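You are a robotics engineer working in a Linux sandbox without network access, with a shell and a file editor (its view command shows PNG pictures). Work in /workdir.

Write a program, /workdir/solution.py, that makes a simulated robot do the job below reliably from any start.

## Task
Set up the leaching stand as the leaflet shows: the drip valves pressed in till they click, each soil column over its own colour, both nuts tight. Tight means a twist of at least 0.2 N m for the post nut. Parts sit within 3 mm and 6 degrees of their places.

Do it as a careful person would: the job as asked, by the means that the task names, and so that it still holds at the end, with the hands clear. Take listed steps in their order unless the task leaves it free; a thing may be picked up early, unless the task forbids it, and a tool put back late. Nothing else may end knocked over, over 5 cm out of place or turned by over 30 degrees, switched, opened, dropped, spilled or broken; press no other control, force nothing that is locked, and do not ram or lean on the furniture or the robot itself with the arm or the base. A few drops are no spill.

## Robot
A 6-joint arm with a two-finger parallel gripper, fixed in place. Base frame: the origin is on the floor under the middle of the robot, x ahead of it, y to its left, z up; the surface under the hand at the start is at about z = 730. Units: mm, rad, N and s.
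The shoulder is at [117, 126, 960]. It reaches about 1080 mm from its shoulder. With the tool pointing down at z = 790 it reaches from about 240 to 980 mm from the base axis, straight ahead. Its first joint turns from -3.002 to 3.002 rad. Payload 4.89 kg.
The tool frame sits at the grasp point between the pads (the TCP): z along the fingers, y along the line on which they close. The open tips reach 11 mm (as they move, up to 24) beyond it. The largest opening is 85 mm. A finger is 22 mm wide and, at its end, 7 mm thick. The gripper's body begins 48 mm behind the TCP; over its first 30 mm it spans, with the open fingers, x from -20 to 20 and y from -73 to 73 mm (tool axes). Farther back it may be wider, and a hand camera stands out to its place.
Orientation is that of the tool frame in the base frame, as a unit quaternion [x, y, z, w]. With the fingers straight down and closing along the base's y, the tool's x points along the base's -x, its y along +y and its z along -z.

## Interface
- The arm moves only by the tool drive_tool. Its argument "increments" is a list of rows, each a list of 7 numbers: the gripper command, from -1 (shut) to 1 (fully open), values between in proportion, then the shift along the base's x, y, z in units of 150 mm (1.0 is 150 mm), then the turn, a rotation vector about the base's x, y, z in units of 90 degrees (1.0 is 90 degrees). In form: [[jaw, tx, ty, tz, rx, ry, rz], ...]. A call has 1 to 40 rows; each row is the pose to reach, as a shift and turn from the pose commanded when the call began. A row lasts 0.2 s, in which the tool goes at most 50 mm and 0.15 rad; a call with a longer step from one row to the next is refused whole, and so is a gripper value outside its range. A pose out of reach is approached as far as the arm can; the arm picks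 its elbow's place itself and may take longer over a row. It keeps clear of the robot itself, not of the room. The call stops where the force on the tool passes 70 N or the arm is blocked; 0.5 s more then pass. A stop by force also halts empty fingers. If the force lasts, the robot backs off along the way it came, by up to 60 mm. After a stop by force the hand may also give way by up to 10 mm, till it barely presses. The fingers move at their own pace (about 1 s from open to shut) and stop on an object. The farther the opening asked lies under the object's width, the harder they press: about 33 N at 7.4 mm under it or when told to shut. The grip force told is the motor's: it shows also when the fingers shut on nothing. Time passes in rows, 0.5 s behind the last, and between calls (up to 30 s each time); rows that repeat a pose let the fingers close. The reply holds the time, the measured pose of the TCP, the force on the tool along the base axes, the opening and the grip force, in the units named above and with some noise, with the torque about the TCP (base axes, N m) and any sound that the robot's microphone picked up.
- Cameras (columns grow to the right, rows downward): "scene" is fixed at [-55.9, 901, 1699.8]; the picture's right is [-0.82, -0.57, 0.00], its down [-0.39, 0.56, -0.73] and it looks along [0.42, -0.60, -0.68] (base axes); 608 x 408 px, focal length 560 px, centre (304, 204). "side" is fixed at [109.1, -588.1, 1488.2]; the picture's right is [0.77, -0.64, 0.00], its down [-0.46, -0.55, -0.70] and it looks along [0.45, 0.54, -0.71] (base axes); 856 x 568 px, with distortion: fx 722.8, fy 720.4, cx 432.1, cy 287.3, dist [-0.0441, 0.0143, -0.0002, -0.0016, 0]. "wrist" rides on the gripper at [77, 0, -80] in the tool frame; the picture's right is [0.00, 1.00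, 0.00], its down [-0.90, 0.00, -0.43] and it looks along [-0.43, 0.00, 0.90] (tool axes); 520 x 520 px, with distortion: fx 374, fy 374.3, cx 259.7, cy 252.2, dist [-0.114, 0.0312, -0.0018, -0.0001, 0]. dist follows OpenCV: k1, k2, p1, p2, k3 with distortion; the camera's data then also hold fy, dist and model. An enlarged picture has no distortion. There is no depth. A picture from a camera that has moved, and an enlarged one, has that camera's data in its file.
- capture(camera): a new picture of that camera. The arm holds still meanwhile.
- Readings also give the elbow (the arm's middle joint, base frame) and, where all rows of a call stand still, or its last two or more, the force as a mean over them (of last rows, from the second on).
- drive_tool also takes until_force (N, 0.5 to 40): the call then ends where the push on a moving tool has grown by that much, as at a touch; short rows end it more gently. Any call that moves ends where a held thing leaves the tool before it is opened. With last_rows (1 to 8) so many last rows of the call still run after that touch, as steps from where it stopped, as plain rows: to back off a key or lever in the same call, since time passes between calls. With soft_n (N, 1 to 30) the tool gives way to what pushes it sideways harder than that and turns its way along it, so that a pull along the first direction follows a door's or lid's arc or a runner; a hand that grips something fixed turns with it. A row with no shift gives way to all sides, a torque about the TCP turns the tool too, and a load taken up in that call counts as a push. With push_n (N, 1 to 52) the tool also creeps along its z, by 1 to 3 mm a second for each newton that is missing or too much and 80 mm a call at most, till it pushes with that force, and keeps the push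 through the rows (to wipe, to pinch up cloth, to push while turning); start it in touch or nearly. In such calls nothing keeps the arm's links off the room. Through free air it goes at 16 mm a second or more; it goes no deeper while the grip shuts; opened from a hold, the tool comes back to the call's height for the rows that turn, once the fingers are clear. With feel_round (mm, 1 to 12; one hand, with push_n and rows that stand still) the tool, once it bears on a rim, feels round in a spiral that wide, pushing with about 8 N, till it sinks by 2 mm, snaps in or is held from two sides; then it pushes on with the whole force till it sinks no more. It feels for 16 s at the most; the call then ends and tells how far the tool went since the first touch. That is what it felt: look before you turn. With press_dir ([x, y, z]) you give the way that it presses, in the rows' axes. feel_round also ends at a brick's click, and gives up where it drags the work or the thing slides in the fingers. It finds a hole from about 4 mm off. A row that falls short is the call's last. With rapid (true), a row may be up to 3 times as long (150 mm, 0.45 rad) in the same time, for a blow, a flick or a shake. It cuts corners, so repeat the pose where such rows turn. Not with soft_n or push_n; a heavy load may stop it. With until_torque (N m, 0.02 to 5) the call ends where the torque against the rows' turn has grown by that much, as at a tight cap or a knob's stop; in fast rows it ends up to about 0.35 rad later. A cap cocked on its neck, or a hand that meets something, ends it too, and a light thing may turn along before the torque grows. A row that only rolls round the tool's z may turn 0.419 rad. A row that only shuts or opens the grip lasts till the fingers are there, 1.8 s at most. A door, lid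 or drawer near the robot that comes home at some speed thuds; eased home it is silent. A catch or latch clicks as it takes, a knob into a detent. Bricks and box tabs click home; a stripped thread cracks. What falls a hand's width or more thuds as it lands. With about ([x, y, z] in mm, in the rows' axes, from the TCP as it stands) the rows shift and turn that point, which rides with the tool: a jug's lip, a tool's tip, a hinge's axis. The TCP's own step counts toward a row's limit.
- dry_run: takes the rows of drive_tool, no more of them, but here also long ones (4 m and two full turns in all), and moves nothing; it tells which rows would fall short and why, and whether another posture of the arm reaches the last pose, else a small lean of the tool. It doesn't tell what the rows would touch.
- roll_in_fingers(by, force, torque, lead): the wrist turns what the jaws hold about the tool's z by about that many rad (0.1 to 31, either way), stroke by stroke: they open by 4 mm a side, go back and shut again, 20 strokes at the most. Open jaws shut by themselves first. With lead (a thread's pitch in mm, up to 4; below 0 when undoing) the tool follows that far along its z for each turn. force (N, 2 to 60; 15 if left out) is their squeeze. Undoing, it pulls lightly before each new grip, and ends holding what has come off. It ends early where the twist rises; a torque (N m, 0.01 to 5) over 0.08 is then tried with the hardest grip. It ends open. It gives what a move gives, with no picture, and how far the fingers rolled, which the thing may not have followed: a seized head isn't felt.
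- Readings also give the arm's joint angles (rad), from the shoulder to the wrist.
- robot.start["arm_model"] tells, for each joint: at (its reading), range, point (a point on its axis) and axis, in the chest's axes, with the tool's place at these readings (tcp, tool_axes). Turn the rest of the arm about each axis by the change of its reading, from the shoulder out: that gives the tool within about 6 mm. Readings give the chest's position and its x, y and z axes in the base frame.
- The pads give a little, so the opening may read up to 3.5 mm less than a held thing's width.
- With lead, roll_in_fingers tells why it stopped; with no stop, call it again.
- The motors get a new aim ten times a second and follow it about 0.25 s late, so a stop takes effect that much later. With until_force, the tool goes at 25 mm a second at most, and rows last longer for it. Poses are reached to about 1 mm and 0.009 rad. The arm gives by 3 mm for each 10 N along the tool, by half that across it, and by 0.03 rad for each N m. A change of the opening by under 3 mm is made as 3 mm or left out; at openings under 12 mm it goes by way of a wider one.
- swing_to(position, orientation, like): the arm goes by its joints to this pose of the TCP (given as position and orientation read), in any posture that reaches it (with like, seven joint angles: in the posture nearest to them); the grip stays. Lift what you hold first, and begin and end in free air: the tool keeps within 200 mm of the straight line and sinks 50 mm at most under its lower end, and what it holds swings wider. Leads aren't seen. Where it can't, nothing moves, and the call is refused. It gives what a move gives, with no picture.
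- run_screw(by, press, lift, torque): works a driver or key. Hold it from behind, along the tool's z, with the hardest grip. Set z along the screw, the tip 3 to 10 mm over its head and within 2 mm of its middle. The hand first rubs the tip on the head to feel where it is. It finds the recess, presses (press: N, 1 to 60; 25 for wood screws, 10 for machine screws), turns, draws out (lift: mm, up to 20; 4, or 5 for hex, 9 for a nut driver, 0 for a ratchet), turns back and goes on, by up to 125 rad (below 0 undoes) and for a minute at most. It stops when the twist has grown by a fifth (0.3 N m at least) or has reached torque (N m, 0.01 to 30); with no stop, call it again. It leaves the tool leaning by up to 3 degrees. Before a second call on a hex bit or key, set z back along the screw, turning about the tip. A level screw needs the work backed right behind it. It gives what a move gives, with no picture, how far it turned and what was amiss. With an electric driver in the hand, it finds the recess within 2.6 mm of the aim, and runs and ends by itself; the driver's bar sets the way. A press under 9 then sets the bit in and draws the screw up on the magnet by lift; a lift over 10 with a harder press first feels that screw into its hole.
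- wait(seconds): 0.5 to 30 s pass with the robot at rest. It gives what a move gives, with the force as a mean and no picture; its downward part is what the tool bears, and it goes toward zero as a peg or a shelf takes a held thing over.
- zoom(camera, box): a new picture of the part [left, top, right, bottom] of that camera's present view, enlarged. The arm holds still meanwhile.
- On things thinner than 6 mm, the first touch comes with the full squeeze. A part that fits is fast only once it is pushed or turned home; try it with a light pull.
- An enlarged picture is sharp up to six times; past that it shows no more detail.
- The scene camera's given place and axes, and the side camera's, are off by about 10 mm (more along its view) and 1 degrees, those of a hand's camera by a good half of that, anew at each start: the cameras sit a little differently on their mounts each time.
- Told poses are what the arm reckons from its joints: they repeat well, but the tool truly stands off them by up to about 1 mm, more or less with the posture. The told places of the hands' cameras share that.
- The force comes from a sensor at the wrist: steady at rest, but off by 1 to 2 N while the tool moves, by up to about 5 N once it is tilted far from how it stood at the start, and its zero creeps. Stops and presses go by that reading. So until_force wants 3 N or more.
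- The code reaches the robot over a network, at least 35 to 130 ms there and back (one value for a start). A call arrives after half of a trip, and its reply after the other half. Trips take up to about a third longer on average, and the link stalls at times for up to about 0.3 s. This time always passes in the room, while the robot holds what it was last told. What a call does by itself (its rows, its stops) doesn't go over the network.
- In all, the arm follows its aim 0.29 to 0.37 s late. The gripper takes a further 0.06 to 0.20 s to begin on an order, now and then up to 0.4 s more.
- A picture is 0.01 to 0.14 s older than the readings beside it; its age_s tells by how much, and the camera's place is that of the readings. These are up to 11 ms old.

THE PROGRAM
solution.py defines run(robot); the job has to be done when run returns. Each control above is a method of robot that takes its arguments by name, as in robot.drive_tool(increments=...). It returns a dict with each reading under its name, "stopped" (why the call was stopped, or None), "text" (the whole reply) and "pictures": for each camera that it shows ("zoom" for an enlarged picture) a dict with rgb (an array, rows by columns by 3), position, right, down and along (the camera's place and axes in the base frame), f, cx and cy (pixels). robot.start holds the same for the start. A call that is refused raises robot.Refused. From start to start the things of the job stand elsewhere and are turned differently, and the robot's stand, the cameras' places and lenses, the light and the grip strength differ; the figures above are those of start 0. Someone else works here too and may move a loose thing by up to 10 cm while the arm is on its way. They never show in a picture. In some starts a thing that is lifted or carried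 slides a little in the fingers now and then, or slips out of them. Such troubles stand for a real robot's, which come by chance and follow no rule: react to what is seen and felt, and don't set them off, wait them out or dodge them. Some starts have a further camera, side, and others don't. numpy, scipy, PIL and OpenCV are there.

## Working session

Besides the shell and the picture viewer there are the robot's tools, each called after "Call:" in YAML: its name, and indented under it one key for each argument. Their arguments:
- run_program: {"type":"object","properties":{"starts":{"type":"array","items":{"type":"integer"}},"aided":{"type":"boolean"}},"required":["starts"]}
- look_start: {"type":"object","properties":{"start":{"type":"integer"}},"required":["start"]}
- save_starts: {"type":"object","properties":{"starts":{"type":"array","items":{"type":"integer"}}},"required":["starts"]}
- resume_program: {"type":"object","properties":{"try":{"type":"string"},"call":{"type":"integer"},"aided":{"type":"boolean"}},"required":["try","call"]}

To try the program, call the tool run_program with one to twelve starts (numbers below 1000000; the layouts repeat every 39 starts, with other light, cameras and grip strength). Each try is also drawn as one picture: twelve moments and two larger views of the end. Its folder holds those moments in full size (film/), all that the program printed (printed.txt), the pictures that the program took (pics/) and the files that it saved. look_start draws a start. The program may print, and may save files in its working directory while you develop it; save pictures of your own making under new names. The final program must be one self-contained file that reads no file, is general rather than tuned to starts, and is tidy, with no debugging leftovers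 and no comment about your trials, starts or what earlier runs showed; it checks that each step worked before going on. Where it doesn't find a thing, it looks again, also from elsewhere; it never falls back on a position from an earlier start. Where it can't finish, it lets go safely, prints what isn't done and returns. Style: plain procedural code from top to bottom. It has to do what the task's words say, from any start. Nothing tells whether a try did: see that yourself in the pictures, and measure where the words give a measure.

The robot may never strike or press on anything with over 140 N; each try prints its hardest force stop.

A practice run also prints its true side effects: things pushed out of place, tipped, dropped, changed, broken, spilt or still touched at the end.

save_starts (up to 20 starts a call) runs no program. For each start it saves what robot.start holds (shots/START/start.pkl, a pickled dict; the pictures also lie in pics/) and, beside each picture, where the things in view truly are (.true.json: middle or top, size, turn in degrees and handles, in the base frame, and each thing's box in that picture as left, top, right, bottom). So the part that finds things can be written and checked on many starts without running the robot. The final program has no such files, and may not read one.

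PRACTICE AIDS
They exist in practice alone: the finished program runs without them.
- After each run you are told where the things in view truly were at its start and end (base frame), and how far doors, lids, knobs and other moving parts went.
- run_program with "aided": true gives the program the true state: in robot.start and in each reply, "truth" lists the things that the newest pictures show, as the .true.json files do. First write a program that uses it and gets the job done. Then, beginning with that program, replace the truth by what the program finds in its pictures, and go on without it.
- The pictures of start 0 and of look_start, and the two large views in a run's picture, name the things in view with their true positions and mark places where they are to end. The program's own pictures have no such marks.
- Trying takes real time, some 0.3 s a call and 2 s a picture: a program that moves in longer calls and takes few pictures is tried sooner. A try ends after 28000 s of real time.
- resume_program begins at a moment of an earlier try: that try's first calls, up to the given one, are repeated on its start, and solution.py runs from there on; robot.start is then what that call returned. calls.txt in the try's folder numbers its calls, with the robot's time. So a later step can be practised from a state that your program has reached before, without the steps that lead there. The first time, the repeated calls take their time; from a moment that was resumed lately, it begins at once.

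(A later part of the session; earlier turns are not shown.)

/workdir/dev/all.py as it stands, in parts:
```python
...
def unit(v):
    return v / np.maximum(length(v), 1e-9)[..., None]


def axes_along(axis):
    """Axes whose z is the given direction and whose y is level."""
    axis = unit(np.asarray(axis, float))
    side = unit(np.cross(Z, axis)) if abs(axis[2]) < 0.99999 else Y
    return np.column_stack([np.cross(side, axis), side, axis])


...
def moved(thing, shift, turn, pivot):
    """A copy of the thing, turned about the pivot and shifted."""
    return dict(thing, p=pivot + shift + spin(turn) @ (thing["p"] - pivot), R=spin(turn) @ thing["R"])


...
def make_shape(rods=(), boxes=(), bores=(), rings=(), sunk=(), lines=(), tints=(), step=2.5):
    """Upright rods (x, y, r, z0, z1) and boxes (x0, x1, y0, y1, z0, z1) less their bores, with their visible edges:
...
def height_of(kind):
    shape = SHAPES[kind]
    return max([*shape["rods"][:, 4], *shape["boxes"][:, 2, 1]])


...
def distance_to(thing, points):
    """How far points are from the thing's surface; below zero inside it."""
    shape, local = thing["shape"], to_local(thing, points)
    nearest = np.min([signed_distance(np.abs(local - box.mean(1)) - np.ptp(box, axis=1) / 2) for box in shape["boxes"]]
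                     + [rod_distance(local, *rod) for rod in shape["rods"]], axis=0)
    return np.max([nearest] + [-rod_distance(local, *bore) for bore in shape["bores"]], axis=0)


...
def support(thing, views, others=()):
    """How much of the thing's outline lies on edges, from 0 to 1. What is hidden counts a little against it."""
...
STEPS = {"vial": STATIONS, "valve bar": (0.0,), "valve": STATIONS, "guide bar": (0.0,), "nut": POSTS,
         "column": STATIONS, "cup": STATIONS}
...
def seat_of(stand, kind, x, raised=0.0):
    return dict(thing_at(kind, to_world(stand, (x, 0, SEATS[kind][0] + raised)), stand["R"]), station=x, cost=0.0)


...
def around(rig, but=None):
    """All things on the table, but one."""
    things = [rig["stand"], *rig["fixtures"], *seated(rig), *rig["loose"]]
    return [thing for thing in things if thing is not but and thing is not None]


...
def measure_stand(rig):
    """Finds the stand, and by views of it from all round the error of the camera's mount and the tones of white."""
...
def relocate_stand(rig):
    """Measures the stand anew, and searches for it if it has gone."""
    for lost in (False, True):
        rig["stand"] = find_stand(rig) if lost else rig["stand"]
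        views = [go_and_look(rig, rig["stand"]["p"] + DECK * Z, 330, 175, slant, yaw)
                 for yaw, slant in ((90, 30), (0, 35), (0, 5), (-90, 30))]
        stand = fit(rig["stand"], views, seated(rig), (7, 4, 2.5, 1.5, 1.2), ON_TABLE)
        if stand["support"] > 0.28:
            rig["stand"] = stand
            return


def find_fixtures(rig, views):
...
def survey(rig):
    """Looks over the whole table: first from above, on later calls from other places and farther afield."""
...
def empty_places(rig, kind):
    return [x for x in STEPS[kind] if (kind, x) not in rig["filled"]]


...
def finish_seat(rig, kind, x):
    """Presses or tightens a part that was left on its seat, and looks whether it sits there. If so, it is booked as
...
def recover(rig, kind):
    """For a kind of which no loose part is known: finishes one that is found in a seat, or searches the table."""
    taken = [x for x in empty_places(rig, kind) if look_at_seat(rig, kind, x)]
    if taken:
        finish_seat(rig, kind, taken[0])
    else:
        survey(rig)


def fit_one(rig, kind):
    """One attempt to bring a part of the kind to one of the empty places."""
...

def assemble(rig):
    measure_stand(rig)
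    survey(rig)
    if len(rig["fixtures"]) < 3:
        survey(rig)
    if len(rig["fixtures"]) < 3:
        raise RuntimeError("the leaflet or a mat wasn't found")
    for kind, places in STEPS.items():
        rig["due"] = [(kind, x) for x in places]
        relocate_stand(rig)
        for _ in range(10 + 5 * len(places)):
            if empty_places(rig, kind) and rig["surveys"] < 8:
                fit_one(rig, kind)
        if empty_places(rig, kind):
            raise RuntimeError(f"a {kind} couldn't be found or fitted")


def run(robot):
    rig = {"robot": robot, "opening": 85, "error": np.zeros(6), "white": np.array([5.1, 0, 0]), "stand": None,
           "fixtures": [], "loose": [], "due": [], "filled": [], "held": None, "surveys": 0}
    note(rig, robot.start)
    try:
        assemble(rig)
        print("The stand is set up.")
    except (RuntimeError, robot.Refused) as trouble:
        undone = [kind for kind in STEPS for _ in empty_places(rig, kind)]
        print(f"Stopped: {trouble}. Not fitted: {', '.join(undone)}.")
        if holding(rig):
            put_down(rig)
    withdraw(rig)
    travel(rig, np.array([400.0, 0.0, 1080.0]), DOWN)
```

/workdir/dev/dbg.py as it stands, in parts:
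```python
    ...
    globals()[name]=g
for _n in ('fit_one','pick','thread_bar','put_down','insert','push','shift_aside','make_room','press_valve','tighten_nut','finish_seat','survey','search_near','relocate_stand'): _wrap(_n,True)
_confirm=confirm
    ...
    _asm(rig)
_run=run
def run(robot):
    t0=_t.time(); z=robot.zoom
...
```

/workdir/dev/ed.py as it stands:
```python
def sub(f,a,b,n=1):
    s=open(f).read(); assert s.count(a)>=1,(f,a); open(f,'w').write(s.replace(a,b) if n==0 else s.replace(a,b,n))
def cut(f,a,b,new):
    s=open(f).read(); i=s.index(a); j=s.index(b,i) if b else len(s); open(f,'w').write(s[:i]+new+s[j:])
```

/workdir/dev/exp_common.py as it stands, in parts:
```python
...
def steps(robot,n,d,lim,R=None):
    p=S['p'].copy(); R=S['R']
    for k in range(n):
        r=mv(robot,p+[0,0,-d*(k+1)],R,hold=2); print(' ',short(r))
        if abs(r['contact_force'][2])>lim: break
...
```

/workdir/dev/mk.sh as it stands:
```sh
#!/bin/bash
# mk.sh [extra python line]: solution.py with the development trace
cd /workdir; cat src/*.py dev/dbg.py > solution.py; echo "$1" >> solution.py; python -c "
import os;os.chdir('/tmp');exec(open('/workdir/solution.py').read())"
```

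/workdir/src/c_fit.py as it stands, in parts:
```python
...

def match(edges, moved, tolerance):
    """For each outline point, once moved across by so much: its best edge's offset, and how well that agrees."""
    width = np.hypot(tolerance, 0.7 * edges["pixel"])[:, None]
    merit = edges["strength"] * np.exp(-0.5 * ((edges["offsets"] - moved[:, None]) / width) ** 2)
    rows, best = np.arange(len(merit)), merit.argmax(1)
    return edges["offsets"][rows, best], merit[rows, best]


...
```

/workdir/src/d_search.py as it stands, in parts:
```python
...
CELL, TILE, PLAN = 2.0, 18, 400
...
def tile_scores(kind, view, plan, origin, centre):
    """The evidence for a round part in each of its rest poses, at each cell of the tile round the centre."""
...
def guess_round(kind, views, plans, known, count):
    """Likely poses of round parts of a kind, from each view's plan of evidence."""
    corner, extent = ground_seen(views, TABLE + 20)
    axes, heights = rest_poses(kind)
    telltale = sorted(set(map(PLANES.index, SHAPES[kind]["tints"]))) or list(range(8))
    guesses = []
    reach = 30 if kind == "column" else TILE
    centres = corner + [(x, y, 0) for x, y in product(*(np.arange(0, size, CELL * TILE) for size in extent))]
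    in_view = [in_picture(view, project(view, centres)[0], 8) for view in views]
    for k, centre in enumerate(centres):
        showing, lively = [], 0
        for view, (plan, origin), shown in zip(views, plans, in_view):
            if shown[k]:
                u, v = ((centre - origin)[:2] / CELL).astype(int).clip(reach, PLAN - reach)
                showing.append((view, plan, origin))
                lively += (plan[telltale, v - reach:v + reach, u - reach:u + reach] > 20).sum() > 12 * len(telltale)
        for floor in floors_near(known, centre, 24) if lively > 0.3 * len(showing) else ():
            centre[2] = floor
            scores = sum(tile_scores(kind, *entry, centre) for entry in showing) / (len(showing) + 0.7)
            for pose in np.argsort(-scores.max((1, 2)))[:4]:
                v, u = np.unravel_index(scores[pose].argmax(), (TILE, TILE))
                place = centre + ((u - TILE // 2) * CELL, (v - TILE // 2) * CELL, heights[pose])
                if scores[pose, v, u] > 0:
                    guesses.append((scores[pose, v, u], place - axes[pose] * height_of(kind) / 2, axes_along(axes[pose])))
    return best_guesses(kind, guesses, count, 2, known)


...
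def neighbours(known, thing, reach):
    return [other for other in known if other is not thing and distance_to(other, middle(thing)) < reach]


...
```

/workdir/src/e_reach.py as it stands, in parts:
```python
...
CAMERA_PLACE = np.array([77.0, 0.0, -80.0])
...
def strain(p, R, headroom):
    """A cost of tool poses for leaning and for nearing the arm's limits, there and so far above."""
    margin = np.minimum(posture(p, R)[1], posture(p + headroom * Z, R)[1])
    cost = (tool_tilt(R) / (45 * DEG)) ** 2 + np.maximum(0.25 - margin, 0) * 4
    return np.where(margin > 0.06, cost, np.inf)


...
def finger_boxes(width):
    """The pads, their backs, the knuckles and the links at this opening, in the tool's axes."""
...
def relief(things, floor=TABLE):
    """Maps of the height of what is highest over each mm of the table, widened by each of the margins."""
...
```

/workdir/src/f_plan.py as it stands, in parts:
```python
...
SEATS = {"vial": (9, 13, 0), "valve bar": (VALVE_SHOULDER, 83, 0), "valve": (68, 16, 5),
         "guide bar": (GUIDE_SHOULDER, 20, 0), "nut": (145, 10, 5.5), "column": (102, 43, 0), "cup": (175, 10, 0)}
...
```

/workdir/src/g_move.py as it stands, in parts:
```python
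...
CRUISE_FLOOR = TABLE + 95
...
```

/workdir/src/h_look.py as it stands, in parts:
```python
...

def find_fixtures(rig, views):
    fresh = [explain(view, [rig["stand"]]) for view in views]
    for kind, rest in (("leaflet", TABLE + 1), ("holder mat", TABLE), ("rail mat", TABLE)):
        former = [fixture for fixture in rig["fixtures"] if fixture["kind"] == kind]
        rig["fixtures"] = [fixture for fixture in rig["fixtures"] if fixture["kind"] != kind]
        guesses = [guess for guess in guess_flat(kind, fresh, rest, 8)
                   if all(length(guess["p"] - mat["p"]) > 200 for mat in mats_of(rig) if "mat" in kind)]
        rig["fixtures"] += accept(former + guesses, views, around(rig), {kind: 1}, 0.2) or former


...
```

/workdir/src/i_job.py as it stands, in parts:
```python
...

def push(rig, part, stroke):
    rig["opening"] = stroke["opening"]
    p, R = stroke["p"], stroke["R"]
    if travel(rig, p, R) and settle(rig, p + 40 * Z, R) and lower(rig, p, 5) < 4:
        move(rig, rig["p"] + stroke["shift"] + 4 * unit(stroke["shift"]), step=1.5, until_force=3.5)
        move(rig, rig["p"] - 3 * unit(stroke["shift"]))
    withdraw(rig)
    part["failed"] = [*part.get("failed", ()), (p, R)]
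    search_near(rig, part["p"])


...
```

```bash
cd /workdir; python - <<'EOF'
exec(open('dev/ed.py').read())
f='src/h_look.py'
sub(f,'''    """Measures the stand anew, and searches for it if it has gone."""''','''    """Measures the stand anew, searching for it if it has gone, and gives the views of it."""''')
sub(f,'''            rig["stand"] = stand
            return
''','''            rig["stand"] = stand
            break
    return views
''')
f='src/i_job.py'
sub(f,'''        finish_seat(rig, kind, taken[0])
    else:
        survey(rig)
''','''        finish_seat(rig, kind, taken[0])
    elif rig["surveys"] < 8:
        survey(rig)
    else:
        raise RuntimeError(f"a {kind} wasn't found")
''')
cut(f,'def assemble','def run(robot)','''def review(rig, kind):
    """Looks the stand over at the end of a step, and sees to any part that has been knocked off its seat meanwhile."""
    views = relocate_stand(rig)
    for x in STEPS[kind]:
        rig["filled"].remove((kind, x))
        if support(seat_of(rig["stand"], kind, x), views, around(rig)) > 0.22:
            rig["filled"].append((kind, x))
        else:
            finish_seat(rig, kind, x)


def do_step(rig, kind):
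    """Fits all parts of a kind, and returns only once they are seen in their places."""
    rig["due"] = [(kind, x) for x in STEPS[kind]]
    for _ in range(10 + 5 * len(STEPS[kind])):
        fit_one(rig, kind)
        if not empty_places(rig, kind):
            review(rig, kind)
        if not empty_places(rig, kind):
            return
    raise RuntimeError(f"a {kind} couldn't be fitted")


def assemble(rig):
    measure_stand(rig)
    survey(rig)
    if len(rig["fixtures"]) < 3:
        survey(rig)
    if len(rig["fixtures"]) < 3:
        raise RuntimeError("the leaflet or a mat wasn't found")
    for kind in STEPS:
        do_step(rig, kind)


''')
sub('dev/dbg.py',"_run=run\n","_ds=do_step\ndef do_step(rig,kind):\n    if empty_places(rig,kind): _ds(rig,kind)\n_run=run\n")
sub('dev/dbg.py',"'survey','search_near','relocate_stand')","'survey','search_near','relocate_stand','review')")
EOF
awk 'length>120{print FILENAME":"FNR": "$0}' src/*.py; python -m pyflakes --version 2>/dev/null; cat src/*.py > /tmp/all.py; python - <<'EOF'
import ast,re,collections
s=open('/tmp/all.py').read(); t=ast.parse(s)
names=collections.Counter(n.id for n in ast.walk(t) if isinstance(n,ast.Name) and isinstance(n.ctx,ast.Load))
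for n in t.body:
    if isinstance(n,ast.FunctionDef):
        if not names[n.name]: print('unused def',n.name)
        st={x.id for x in ast.walk(n) if isinstance(x,ast.Name) and isinstance(x.ctx,ast.Store)}|{a.arg for a in n.args.args}
        ld={x.id for x in ast.walk(n) if isinstance(x,ast.Name) and isinstance(x.ctx,ast.Load)}
        if st-ld-{'_'}: print(n.name,'unused',st-ld)
        g={m.name for m in t.body if isinstance(m,ast.FunctionDef)}
        if st&g: print(n.name,'shadows',st&g)
    if isinstance(n,ast.Assign):
        for x in ast.walk(n.targets[0]):
            if isinstance(x,ast.Name) and not names[x.id]: print('unused const',x.id)
print([n.name for n in t.body if isinstance(n,ast.FunctionDef) and not ast.get_docstring(n) and n.end_lineno-n.lineno>5])
EOF
```

```text
src/d_search.py:221:                     guesses.append((scores[pose, v, u], place - axes[pose] * height_of(kind) / 2, axes_along(axes[pose])))
src/f_plan.py:111:     prior = strain(p, R, 110) + 2 * (1 - R[:, 2] @ unit(CAMERA_PLACE)) ** 2 + np.array([goal["cost"] for goal in goals])[owner]
src/g_move.py:26:     return relief(around(rig) + [seat_of(rig["stand"], kind, x, SEATS[kind][2]) for kind, x in rig["due"]], CRUISE_FLOOR)
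src/h_look.py:17:     fingers = {"kind": "fingers", "shape": make_shape(boxes=finger_boxes(rig["width"])[:6]), "p": rig["p"], "R": rig["R"]}
src/i_job.py:208:     """Aims the held part at its seat by one picture of both, and lowers it. Tells whether it is felt and seen to be in."""
src/i_job.py:260:         for other in sorted(neighbours(rig["loose"], part, 110), key=lambda other: distance_to(other, needed).min())[:3]:
match shadows {'moved'}
guess_round shadows {'showing'}
posture shadows {'lift'}
tool_poses shadows {'lift'}
unused def run
['find_fixtures', 'push', 'assemble', 'run']
```

```bash
cd /workdir; python - <<'EOF'
exec(open('dev/ed.py').read())
f='src/d_search.py'
sub(f,'''                place = centre + ((u - TILE // 2) * CELL, (v - TILE // 2) * CELL, heights[pose])
''','''                place = centre + ((u - TILE // 2) * CELL, (v - TILE // 2) * CELL, heights[pose])
                R = axes_along(axes[pose])
''')
sub(f,"place - axes[pose] * height_of(kind) / 2, axes_along(axes[pose])))","place - axes[pose] * height_of(kind) / 2, R))")
sub(f,"showing, lively = [], 0","sources, lively = [], 0")
sub(f,"showing.append((view, plan, origin))","sources.append((view, plan, origin))")
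sub(f,"lively > 0.3 * len(showing)","lively > 0.3 * len(sources)")
sub(f,"for entry in showing) / (len(showing) + 0.7)","for source in sources) / (len(sources) + 0.7)")
sub(f,"tile_scores(kind, *entry, centre)","tile_scores(kind, *source, centre)")
f='src/f_plan.py'
sub(f,'''    prior = strain(p, R, 110) + 2 * (1 - R[:, 2] @ unit(CAMERA_PLACE)) ** 2 + np.array([goal["cost"] for goal in goals])[owner]
''','''    prior = np.array([goal["cost"] for goal in goals])[owner] + strain(p, R, 110)
    prior += 2 * (1 - R[:, 2] @ unit(CAMERA_PLACE)) ** 2
''')
sub('src/g_move.py','''    return relief(around(rig) + [seat_of(rig["stand"], kind, x, SEATS[kind][2]) for kind, x in rig["due"]], CRUISE_FLOOR)
''','''    due = [seat_of(rig["stand"], kind, x, SEATS[kind][2]) for kind, x in rig["due"]]
    return relief(around(rig) + due, CRUISE_FLOOR)
''')
f='src/h_look.py'
sub(f,'''    fingers = {"kind": "fingers", "shape": make_shape(boxes=finger_boxes(rig["width"])[:6]), "p": rig["p"], "R": rig["R"]}
''','''    shape = make_shape(boxes=finger_boxes(rig["width"])[:6])
    fingers = {"kind": "fingers", "shape": shape, "p": rig["p"], "R": rig["R"]}
''')
sub(f,'''def find_fixtures(rig, views):
''','''def find_fixtures(rig, views):
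    """Finds the leaflet and the two mats; one that the views don't show stays as it was known."""
''')
f='src/i_job.py'
sub(f,"""Aims the held part at its seat by one picture of both, and lowers it. Tells whether it is felt and seen to be in.""","""Aims the held part at its seat by a picture of both and lowers it; tells whether it is felt and seen in.""")
sub(f,'''        for other in sorted(neighbours(rig["loose"], part, 110), key=lambda other: distance_to(other, needed).min())[:3]:
''','''        near = neighbours(rig["loose"], part, 110)
        for other in sorted(near, key=lambda other: distance_to(other, needed).min())[:3]:
''')
sub(f,'''def push(rig, part, stroke):
''','''def push(rig, part, stroke):
    """Pushes a part gently with one finger, and looks where it has got to."""
''')
sub(f,'''def assemble(rig):
''','''def assemble(rig):
    """Finds all things, then goes through the leaflet's steps."""
''')
f='src/c_fit.py'
sub(f,"def match(edges, moved, tolerance):","def match(edges, shifts, tolerance):")
sub(f,'(edges["offsets"] - moved[:, None])','(edges["offsets"] - shifts[:, None])')
s=open('src/e_reach.py').read()
import re
open('src/e_reach.py','w').write(re.sub(r'\blift\b','shoulder',s))
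EOF
awk 'length>120{print FILENAME":"FNR": "$0}' src/*.py; grep -n "shoulder" src/e_reach.py; dev/mk.sh; grep -n "#" src/*.py | cut -c1-150
```

```text
26:    shoulder = np.arctan2(out, up) - np.arctan2(FOREARM * np.sin(bend), UPPER_ARM + FOREARM * np.cos(bend))
29:    joints = np.column_stack([base, shoulder, bend, shoulder + bend - pitch, swing, roll])
31:    elbow = UPPER_ARM * (np.sin(shoulder)[:, None] * ahead + np.outer(np.cos(shoulder), Z))
39:    base, shoulder, bend, wrist, swing, roll = joints.T[..., None]
42:    link = np.cos(shoulder + bend - wrist) * ahead - np.sin(shoulder + bend - wrist) * Z
46:    for size, angle in ((UPPER_ARM, shoulder), (FOREARM, shoulder + bend)):
src/a_shapes.py:14:# ---------------------------------------------------------------- geometry
src/a_shapes.py:65:# ---------------------------------------------------------------- shapes
src/c_fit.py:1:# ---------------------------------------------------------------- outlines and their fit to pictures
src/d_search.py:1:# ---------------------------------------------------------------- search for things in pictures
src/e_reach.py:1:# ---------------------------------------------------------------- the arm, the hand and the room that they need
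src/f_plan.py:1:# ---------------------------------------------------------------- plans for grasping, releasing and pushing
src/f_plan.py:3:# For round parts: the radius and the span along the axis of what the pads take, and how far down the pads may reach.
src/f_plan.py:7:# The leaflet's steps in their order, each with its places along the stand.
src/f_plan.py:10:# The height of each part's origin on the stand, and the heights over that at which it enters and at which it is let go.
src/f_plan.py:13:# The heights at which the posts become as thick as the holes of each bar.
src/g_move.py:1:# ---------------------------------------------------------------- moving
src/g_move.py:2:# The rig is a dict with the robot, its last readings and all that is known of the table.
src/g_move.py:5:GIVE = 0.12  # mm that the tool is moved aside for each N that pushes it sideways
src/h_look.py:1:# ---------------------------------------------------------------- looking
src/i_job.py:1:# ---------------------------------------------------------------- handling parts
src/i_job.py:334:# ---------------------------------------------------------------- the job
```

Call:
run_program:
  starts: [82,81,85,39,40,44,48,53,55]
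  aided: true

```text
start 82: the program ran to its end; ended at 2369 s after 1206 calls; force stops 0; side effects: none; picture: runs/033_start82/film.png
truly, at the start (base frame, mm): leaching stand middle [548.0, 5.0, 807.0], turned -2.0 degrees; collecting vial middle [627.0, 138.0, 744.0], turned 4.0 degrees; collecting vial middle [503.0, 256.0, 765.0], turned -41.0 degrees; collecting vial middle [490.0, 138.0, 745.0], turned 177.0 degrees; collecting vial middle [703.0, 231.0, 765.0], turned 8.0 degrees; valve bar middle [550.0, 312.0, 751.0], turned 4.0 degrees; guide bar middle [545.0, 382.0, 750.0], turned 4.0 degrees; red soil column middle [708.0, -305.0, 772.0], turned -84.0 degrees; reservoir cup middle [609.0, -184.0, 758.0], turned -26.0 degrees; yellow soil column middle [504.0, -193.0, 779.0], turned -94.0 degrees; reservoir cup middle [427.0, -409.0, 758.0], turned 32.0 degrees; green soil column middle [430.0, -182.0, 779.0], turned 153.0 degrees; reservoir cup middle [548.0, -262.0, 758.0], turned -78.0 degrees; blue soil column middle [704.0, -383.0, 772.0], turned 139.0 degrees; reservoir cup middle [580.0, -387.0, 758.0], turned -90.0 degrees; drip valve middle [409.0, -319.0, 748.0], turned 95.0 degrees
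truly, at the end (base frame, mm): leaching stand middle [548.0, 5.0, 807.0], turned -3.0 degrees; collecting vial middle [576.0, 4.0, 766.0], turned 132.0 degrees; collecting vial middle [521.0, 6.0, 766.0], turned -22.0 degrees; collecting vial middle [630.0, 2.0, 766.0], turned 22.0 degrees; collecting vial middle [466.0, 9.0, 766.0], turned 25.0 degrees; valve bar middle [548.0, 4.0, 808.0], turned -3.0 degrees; guide bar middle [548.0, 4.0, 870.0], turned -3.0 degrees; red soil column middle [466.0, 8.0, 873.0], turned -126.0 degrees; reservoir cup middle [521.0, 5.0, 925.0], turned -69.0 degrees; yellow soil column middle [520.0, 5.0, 873.0], turned 43.0 degrees; reservoir cup middle [632.0, 0.0, 925.0], turned 169.0 degrees; green soil column middle [576.0, 3.0, 873.0], turned -70.0 degrees; reservoir cup middle [465.0, 8.0, 925.0], turned 60.0 degrees; blue soil column middle [631.0, 0.0, 873.0], turned -84.0 degrees; reservoir cup middle [576.0, 3.0, 925.0], turned -135.0 degrees; drip valve middle [521.0, 6.0, 819.0], turned -38.0 degrees
The stand is set up.
calls 1206 sim 2369.4 real 3031 cpu 242 None

start 81: the program ran to its end; ended at 2736 s after 1339 calls; force stops 1, the hardest at 70 N; side effects: none; picture: runs/033_start81/film.png
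truly, at the start (base frame, mm): leaching stand middle [643.0, 12.0, 807.0], turned 169.0 degrees; collecting vial middle [650.0, 220.0, 765.0], turned 11.0 degrees; collecting vial middle [458.0, 200.0, 744.0], turned 95.0 degrees; collecting vial middle [702.0, 221.0, 765.0], turned -70.0 degrees; collecting vial middle [576.0, 182.0, 765.0], turned 80.0 degrees; valve bar middle [644.0, 323.0, 751.0], turned 6.0 degrees; guide bar middle [637.0, 392.0, 750.0], turned 6.0 degrees; red soil column middle [739.0, -173.0, 772.0], turned -74.0 degrees; reservoir cup middle [777.0, -462.0, 747.0], turned 178.0 degrees; yellow soil column middle [790.0, -197.0, 779.0], turned -114.0 degrees; reservoir cup middle [657.0, -300.0, 758.0], turned -163.0 degrees; green soil column middle [604.0, -189.0, 779.0], turned 18.0 degrees; reservoir cup middle [589.0, -414.0, 758.0], turned -163.0 degrees; blue soil column middle [645.0, -381.0, 779.0], turned -165.0 degrees; reservoir cup middle [704.0, -400.0, 758.0], turned -49.0 degrees; drip valve middle [522.0, -303.0, 748.0], turned 6.0 degrees
truly, at the end (base frame, mm): leaching stand middle [643.0, 12.0, 807.0], turned 169.0 degrees; collecting vial middle [562.0, 27.0, 766.0], turned -20.0 degrees; collecting vial middle [724.0, -4.0, 766.0], turned -10.0 degrees; collecting vial middle [616.0, 17.0, 766.0], turned -132.0 degrees; collecting vial middle [670.0, 6.0, 766.0], turned 19.0 degrees; valve bar middle [643.0, 12.0, 808.0], turned -11.0 degrees; guide bar middle [643.0, 12.0, 870.0], turned -11.0 degrees; red soil column middle [724.0, -4.0, 873.0], turned -55.0 degrees; reservoir cup middle [563.0, 27.0, 925.0], turned 164.0 degrees; yellow soil column middle [670.0, 7.0, 873.0], turned -94.0 degrees; reservoir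 cup middle [671.0, 7.0, 925.0], turned -144.0 degrees; green soil column middle [617.0, 17.0, 873.0], turned 36.0 degrees; reservoir cup middle [616.0, 17.0, 925.0], turned -173.0 degrees; blue soil column middle [563.0, 27.0, 873.0], turned -146.0 degrees; reservoir cup middle [725.0, -3.0, 925.0], turned -30.0 degrees; drip valve middle [562.0, 28.0, 819.0], turned 14.0 degrees
The stand is set up.
calls 1339 sim 2736.4 real 3507 cpu 293 None

start 85: the program ran to its end; ended at 2670 s after 1270 calls; force stops 0; side effects: none; picture: runs/033_start85/film.png
truly, at the start (base frame, mm): leaching stand middle [518.0, 148.0, 807.0], turned 149.0 degrees; collecting vial middle [736.0, 380.0, 745.0], turned -90.0 degrees; collecting vial middle [466.0, 414.0, 765.0], turned -112.0 degrees; collecting vial middle [398.0, 386.0, 765.0], turned -148.0 degrees; collecting vial middle [593.0, 357.0, 765.0], turned -92.0 degrees; valve bar middle [551.0, 497.0, 751.0], turned -5.0 degrees; guide bar middle [556.0, 567.0, 750.0], turned -5.0 degrees; red soil column middle [443.0, -143.0, 779.0], turned -146.0 degrees; reservoir cup middle [590.0, -94.0, 758.0], turned -40.0 degrees; yellow soil column middle [703.0, -244.0, 772.0], turned 104.0 degrees; reservoir cup middle [573.0, -164.0, 758.0], turned 26.0 degrees; green soil column middle [685.0, -92.0, 779.0], turned -79.0 degrees; reservoir cup middle [512.0, 2.0, 747.0], turned -6.0 degrees; blue soil column middle [411.0, -96.0, 779.0], turned 100.0 degrees; reservoir cup middle [580.0, -237.0, 758.0], turned -90.0 degrees; drip valve middle [657.0, -5.0, 740.0], turned 125.0 degrees
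truly, at the end (base frame, mm): leaching stand middle [518.0, 148.0, 807.0], turned 149.0 degrees; collecting vial middle [447.0, 190.0, 766.0], turned 102.0 degrees; collecting vial middle [588.0, 105.0, 766.0], turned 18.0 degrees; collecting vial middle [494.0, 161.0, 766.0], turned 12.0 degrees; collecting vial middle [541.0, 134.0, 766.0], turned 38.0 degrees; valve bar middle [518.0, 148.0, 808.0], turned -31.0 degrees; guide bar middle [518.0, 148.0, 869.0], turned -31.0 degrees; red soil column middle [589.0, 106.0, 873.0], turned -175.0 degrees; reservoir cup middle [541.0, 134.0, 925.0], turned 110.0 degrees; yellow soil column middle [541.0, 134.0, 873.0], turned 76.0 degrees; reservoir cup middle [495.0, 161.0, 925.0], turned 174.0 degrees; green soil column middle [495.0, 162.0, 874.0], turned 72.0 degrees; reservoir cup middle [447.0, 190.0, 925.0], turned -16.0 degrees; blue soil column middle [447.0, 190.0, 873.0], turned 168.0 degrees; reservoir cup middle [589.0, 106.0, 925.0], turned -121.0 degrees; drip valve middle [589.0, 106.0, 819.0], turned 142.0 degrees
The stand is set up.
calls 1270 sim 2669.6 real 3333 cpu 339 None

start 39: the program ran to its end; ended at 2554 s after 1228 calls; force stops 0; side effects: none; picture: runs/033_start39/film.png
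truly, at the start (base frame, mm): leaching stand middle [531.0, 67.0, 807.0], turned 29.0 degrees; collecting vial middle [465.0, 316.0, 765.0], turned 14.0 degrees; collecting vial middle [537.0, 319.0, 765.0], turned 46.0 degrees; collecting vial middle [743.0, 344.0, 745.0], turned 96.0 degrees; collecting vial middle [618.0, 275.0, 765.0], turned -165.0 degrees; valve bar middle [543.0, 409.0, 751.0], turned 2.0 degrees; guide bar middle [541.0, 479.0, 750.0], turned 2.0 degrees; red soil column middle [526.0, -317.0, 779.0], turned 156.0 degrees; reservoir cup middle [447.0, -221.0, 758.0], turned -97.0 degrees; yellow soil column middle [446.0, -286.0, 779.0], turned -135.0 degrees; reservoir cup middle [694.0, -200.0, 758.0], turned 84.0 degrees; green soil column middle [618.0, -144.0, 779.0], turned 90.0 degrees; reservoir cup middle [559.0, -166.0, 758.0], turned 163.0 degrees; blue soil column middle [704.0, -155.0, 772.0], turned 160.0 degrees; reservoir cup middle [671.0, -393.0, 747.0], turned 5.0 degrees; drip valve middle [708.0, -287.0, 741.0], turned 71.0 degrees
truly, at the end (base frame, mm): leaching stand middle [531.0, 67.0, 807.0], turned 29.0 degrees; collecting vial middle [506.0, 54.0, 766.0], turned -146.0 degrees; collecting vial middle [603.0, 107.0, 766.0], turned -92.0 degrees; collecting vial middle [459.0, 27.0, 766.0], turned -61.0 degrees; collecting vial middle [554.0, 80.0, 766.0], turned 64.0 degrees; valve bar middle [531.0, 67.0, 808.0], turned 29.0 degrees; guide bar middle [531.0, 67.0, 870.0], turned 29.0 degrees; red soil column middle [459.0, 27.0, 873.0], turned -15.0 degrees; reservoir cup middle [555.0, 81.0, 925.0], turned 52.0 degrees; yellow soil column middle [506.0, 54.0, 873.0], turned -176.0 degrees; reservoir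 cup middle [507.0, 54.0, 925.0], turned -78.0 degrees; green soil column middle [555.0, 81.0, 873.0], turned -120.0 degrees; reservoir cup middle [459.0, 27.0, 925.0], turned 121.0 degrees; blue soil column middle [602.0, 108.0, 873.0], turned -168.0 degrees; reservoir cup middle [602.0, 107.0, 925.0], turned -22.0 degrees; drip valve middle [555.0, 80.0, 819.0], turned -136.0 degrees
The stand is set up.
calls 1228 sim 2554.4 real 3152 cpu 243 None

start 40: the program ran to its end; ended at 2826 s after 1315 calls; force stops 1, the hardest at 70 N; side effects: none; picture: runs/033_start40/film.png
truly, at the start (base frame, mm): leaching stand middle [563.0, -18.0, 807.0], turned -136.0 degrees; collecting vial middle [423.0, 186.0, 765.0], turned 162.0 degrees; collecting vial middle [556.0, 214.0, 765.0], turned 47.0 degrees; collecting vial middle [620.0, 252.0, 765.0], turned 43.0 degrees; collecting vial middle [731.0, 256.0, 745.0], turned -92.0 degrees; valve bar middle [533.0, 315.0, 751.0], turned 0.0 degrees; guide bar middle [533.0, 385.0, 750.0], turned 0.0 degrees; red soil column middle [692.0, -316.0, 779.0], turned -26.0 degrees; reservoir cup middle [580.0, -212.0, 758.0], turned -90.0 degrees; yellow soil column middle [390.0, -239.0, 772.0], turned 78.0 degrees; reservoir cup middle [477.0, -269.0, 758.0], turned -74.0 degrees; green soil column middle [709.0, -189.0, 772.0], turned -8.0 degrees; reservoir cup middle [474.0, -337.0, 758.0], turned -116.0 degrees; blue soil column middle [451.0, -395.0, 779.0], turned 100.0 degrees; reservoir cup middle [403.0, -365.0, 758.0], turned -99.0 degrees; drip valve middle [641.0, -293.0, 748.0], turned 3.0 degrees
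truly, at the end (base frame, mm): leaching stand middle [563.0, -18.0, 807.0], turned -136.0 degrees; collecting vial middle [582.0, 1.0, 766.0], turned -113.0 degrees; collecting vial middle [543.0, -38.0, 766.0], turned 132.0 degrees; collecting vial middle [504.0, -76.0, 766.0], turned 107.0 degrees; collecting vial middle [621.0, 39.0, 766.0], turned -87.0 degrees; valve bar middle [562.0, -19.0, 808.0], turned 45.0 degrees; guide bar middle [562.0, -18.0, 870.0], turned 45.0 degrees; red soil column middle [621.0, 39.0, 873.0], turned 50.0 degrees; reservoir cup middle [543.0, -38.0, 925.0], turned -5.0 degrees; yellow soil column middle [582.0, 1.0, 873.0], turned 161.0 degrees; reservoir cup middle [582.0, 1.0, 925.0], turned 11.0 degrees; green soil column middle [543.0, -38.0, 873.0], turned -104.0 degrees; reservoir cup middle [504.0, -77.0, 925.0], turned -31.0 degrees; blue soil column middle [504.0, -77.0, 873.0], turned 6.0 degrees; reservoir cup middle [620.0, 40.0, 925.0], turned -14.0 degrees; drip valve middle [504.0, -77.0, 819.0], turned 25.0 degrees
The stand is set up.
calls 1315 sim 2826.1 real 3580 cpu 364 None

start 44: the program ran to its end; ended at 2762 s after 1289 calls; force stops 0; side effects: none; picture: runs/033_start44/film.png
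truly, at the start (base frame, mm): leaching stand middle [709.0, 107.0, 807.0], turned 92.0 degrees; collecting vial middle [551.0, 386.0, 765.0], turned -42.0 degrees; collecting vial middle [539.0, 279.0, 745.0], turned 180.0 degrees; collecting vial middle [629.0, 362.0, 765.0], turned -177.0 degrees; collecting vial middle [770.0, 367.0, 765.0], turned -55.0 degrees; valve bar middle [647.0, 445.0, 751.0], turned -5.0 degrees; guide bar middle [653.0, 515.0, 750.0], turned -5.0 degrees; red soil column middle [659.0, -223.0, 779.0], turned -10.0 degrees; reservoir cup middle [637.0, -128.0, 758.0], turned 147.0 degrees; yellow soil column middle [807.0, -208.0, 772.0], turned -27.0 degrees; reservoir cup middle [507.0, -141.0, 758.0], turned -34.0 degrees; green soil column middle [808.0, -77.0, 772.0], turned 27.0 degrees; reservoir cup middle [511.0, -81.0, 758.0], turned -90.0 degrees; blue soil column middle [620.0, -274.0, 779.0], turned -8.0 degrees; reservoir cup middle [776.0, -278.0, 758.0], turned 104.0 degrees; drip valve middle [561.0, -182.0, 748.0], turned 104.0 degrees
truly, at the end (base frame, mm): leaching stand middle [708.0, 107.0, 807.0], turned 92.0 degrees; collecting vial middle [707.0, 135.0, 766.0], turned -10.0 degrees; collecting vial middle [711.0, 25.0, 766.0], turned -168.0 degrees; collecting vial middle [709.0, 80.0, 766.0], turned 24.0 degrees; collecting vial middle [706.0, 189.0, 766.0], turned -163.0 degrees; valve bar middle [708.0, 107.0, 808.0], turned -88.0 degrees; guide bar middle [708.0, 107.0, 869.0], turned -88.0 degrees; red soil column middle [710.0, 25.0, 873.0], turned 62.0 degrees; reservoir cup middle [706.0, 134.0, 925.0], turned -1.0 degrees; yellow soil column middle [709.0, 80.0, 873.0], turned -11.0 degrees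; reservoir cup middle [706.0, 189.0, 925.0], turned 7.0 degrees; green soil column middle [707.0, 135.0, 873.0], turned 58.0 degrees; reservoir cup middle [710.0, 25.0, 925.0], turned 91.0 degrees; blue soil column middle [706.0, 190.0, 873.0], turned 42.0 degrees; reservoir cup middle [708.0, 80.0, 925.0], turned -34.0 degrees; drip valve middle [710.0, 25.0, 819.0], turned -134.0 degrees
The stand is set up.
calls 1289 sim 2762.1 real 3595 cpu 367 None

start 48: the program ran to its end; ended at 2707 s after 1246 calls; force stops 0; side effects: none; picture: runs/033_start48/film.png
truly, at the start (base frame, mm): leaching stand middle [682.0, 46.0, 807.0], turned -42.0 degrees; collecting vial middle [522.0, 303.0, 745.0], turned -89.0 degrees; collecting vial middle [672.0, 303.0, 765.0], turned -92.0 degrees; collecting vial middle [752.0, 211.0, 745.0], turned 0.0 degrees; collecting vial middle [850.0, 258.0, 765.0], turned 46.0 degrees; valve bar middle [709.0, 389.0, 751.0], turned -2.0 degrees; guide bar middle [711.0, 459.0, 750.0], turned -2.0 degrees; red soil column middle [843.0, -72.0, 742.0], turned -5.0 degrees; reservoir cup middle [799.0, -401.0, 749.0], turned -166.0 degrees; yellow soil column middle [609.0, -147.0, 779.0], turned -95.0 degrees; reservoir cup middle [756.0, -206.0, 758.0], turned 56.0 degrees; green soil column middle [680.0, -296.0, 779.0], turned -84.0 degrees; reservoir cup middle [730.0, -279.0, 758.0], turned -90.0 degrees; blue soil column middle [810.0, -222.0, 779.0], turned -90.0 degrees; reservoir cup middle [719.0, -354.0, 758.0], turned -64.0 degrees; drip valve middle [646.0, -189.0, 748.0], turned 14.0 degrees
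truly, at the end (base frame, mm): leaching stand middle [682.0, 47.0, 807.0], turned -42.0 degrees; collecting vial middle [621.0, 101.0, 766.0], turned -97.0 degrees; collecting vial middle [703.0, 28.0, 766.0], turned 27.0 degrees; collecting vial middle [744.0, -8.0, 766.0], turned 1.0 degrees; collecting vial middle [661.0, 66.0, 766.0], turned -167.0 degrees; valve bar middle [682.0, 47.0, 808.0], turned 138.0 degrees; guide bar middle [682.0, 47.0, 869.0], turned -42.0 degrees; red soil column middle [621.0, 102.0, 873.0], turned 113.0 degrees; reservoir cup middle [744.0, -9.0, 925.0], turned 24.0 degrees; yellow soil column middle [661.0, 65.0, 873.0], turned -157.0 degrees; reservoir cup middle [621.0, 102.0, 925.0], turned -16.0 degrees; green soil column middle [703.0, 29.0, 873.0], turned -145.0 degrees; reservoir cup middle [703.0, 28.0, 925.0], turned 18.0 degrees; blue soil column middle [744.0, -8.0, 873.0], turned 27.0 degrees; reservoir cup middle [662.0, 65.0, 925.0], turned -134.0 degrees; drip valve middle [662.0, 65.0, 819.0], turned -36.0 degrees
The stand is set up.
calls 1246 sim 2706.8 real 3495 cpu 312 None

start 53: the program ran to its end; ended at 2550 s after 1222 calls; force stops 0; side effects: none; picture: runs/033_start53/film.png
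truly, at the start (base frame, mm): leaching stand middle [693.0, 112.0, 807.0], turned -6.0 degrees; collecting vial middle [595.0, 340.0, 765.0], turned 46.0 degrees; collecting vial middle [800.0, 328.0, 765.0], turned -115.0 degrees; collecting vial middle [665.0, 358.0, 765.0], turned -3.0 degrees; collecting vial middle [656.0, 222.0, 745.0], turned -178.0 degrees; valve bar middle [696.0, 406.0, 751.0], turned 0.0 degrees; guide bar middle [696.0, 476.0, 750.0], turned 0.0 degrees; red soil column middle [858.0, -212.0, 772.0], turned -39.0 degrees; reservoir cup middle [526.0, -211.0, 749.0], turned 156.0 degrees; yellow soil column middle [599.0, -277.0, 779.0], turned 123.0 degrees; reservoir cup middle [723.0, -232.0, 758.0], turned -93.0 degrees; green soil column middle [757.0, -122.0, 772.0], turned -80.0 degrees; reservoir cup middle [735.0, -295.0, 758.0], turned 161.0 degrees; blue soil column middle [855.0, -134.0, 772.0], turned -37.0 degrees; reservoir cup middle [719.0, -368.0, 758.0], turned -126.0 degrees; drip valve middle [557.0, -159.0, 748.0], turned 8.0 degrees
truly, at the end (base frame, mm): leaching stand middle [693.0, 112.0, 807.0], turned -6.0 degrees; collecting vial middle [721.0, 109.0, 766.0], turned 50.0 degrees; collecting vial middle [611.0, 121.0, 766.0], turned -101.0 degrees; collecting vial middle [665.0, 115.0, 766.0], turned 10.0 degrees; collecting vial middle [774.0, 103.0, 766.0], turned 168.0 degrees; valve bar middle [693.0, 112.0, 808.0], turned -6.0 degrees; guide bar middle [692.0, 112.0, 870.0], turned 174.0 degrees; red soil column middle [611.0, 121.0, 873.0], turned 4.0 degrees; reservoir cup middle [720.0, 109.0, 925.0], turned 8.0 degrees; yellow soil column middle [665.0, 115.0, 873.0], turned -7.0 degrees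; reservoir cup middle [611.0, 121.0, 925.0], turned -29.0 degrees; green soil column middle [720.0, 109.0, 873.0], turned -36.0 degrees; reservoir cup middle [775.0, 103.0, 925.0], turned -156.0 degrees; blue soil column middle [775.0, 103.0, 873.0], turned 5.0 degrees; reservoir cup middle [665.0, 115.0, 925.0], turned 98.0 degrees; drip valve middle [720.0, 109.0, 819.0], turned -132.0 degrees
The stand is set up.
calls 1222 sim 2550.4 real 3328 cpu 287 None

start 55: the program ran to its end; ended at 3288 s after 1535 calls; force stops 0; side effects: none; picture: runs/033_start55/film.png
truly, at the start (base frame, mm): leaching stand middle [582.0, 90.0, 807.0], turned -7.0 degrees; collecting vial middle [522.0, 344.0, 765.0], turned -148.0 degrees; collecting vial middle [749.0, 274.0, 758.0], turned 75.0 degrees; collecting vial middle [599.0, 272.0, 744.0], turned 7.0 degrees; collecting vial middle [693.0, 374.0, 765.0], turned 45.0 degrees; valve bar middle [591.0, 450.0, 751.0], turned 10.0 degrees; guide bar middle [578.0, 518.0, 750.0], turned 10.0 degrees; red soil column middle [702.0, -328.0, 772.0], turned -122.0 degrees; reservoir cup middle [487.0, -89.0, 758.0], turned -96.0 degrees; yellow soil column middle [757.0, -117.0, 772.0], turned 89.0 degrees; reservoir cup middle [500.0, -329.0, 750.0], turned -139.0 degrees; green soil column middle [734.0, -219.0, 779.0], turned -89.0 degrees; reservoir cup middle [588.0, -153.0, 758.0], turned 152.0 degrees; blue soil column middle [461.0, -201.0, 779.0], turned -152.0 degrees; reservoir cup middle [592.0, -344.0, 748.0], turned 0.0 degrees; drip valve middle [716.0, -160.0, 748.0], turned -179.0 degrees
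truly, at the end (base frame, mm): leaching stand middle [582.0, 90.0, 807.0], turned -7.0 degrees; collecting vial middle [554.0, 93.0, 766.0], turned -122.0 degrees; collecting vial middle [609.0, 86.0, 766.0], turned 97.0 degrees; collecting vial middle [499.0, 100.0, 766.0], turned 88.0 degrees; collecting vial middle [663.0, 80.0, 766.0], turned -45.0 degrees; valve bar middle [581.0, 89.0, 808.0], turned -7.0 degrees; guide bar middle [582.0, 90.0, 869.0], turned -7.0 degrees; red soil column middle [499.0, 100.0, 873.0], turned 130.0 degrees; reservoir cup middle [555.0, 93.0, 925.0], turned 126.0 degrees; yellow soil column middle [554.0, 93.0, 873.0], turned 128.0 degrees; reservoir cup middle [609.0, 86.0, 925.0], turned 123.0 degrees; green soil column middle [609.0, 86.0, 873.0], turned 127.0 degrees; reservoir cup middle [499.0, 100.0, 925.0], turned 47.0 degrees; blue soil column middle [664.0, 79.0, 873.0], turned 150.0 degrees; reservoir cup middle [663.0, 79.0, 925.0], turned -146.0 degrees; drip valve middle [663.0, 79.0, 819.0], turned -37.0 degrees
The stand is set up.
calls 1535 sim 3287.6 real 4035 cpu 470 None
```

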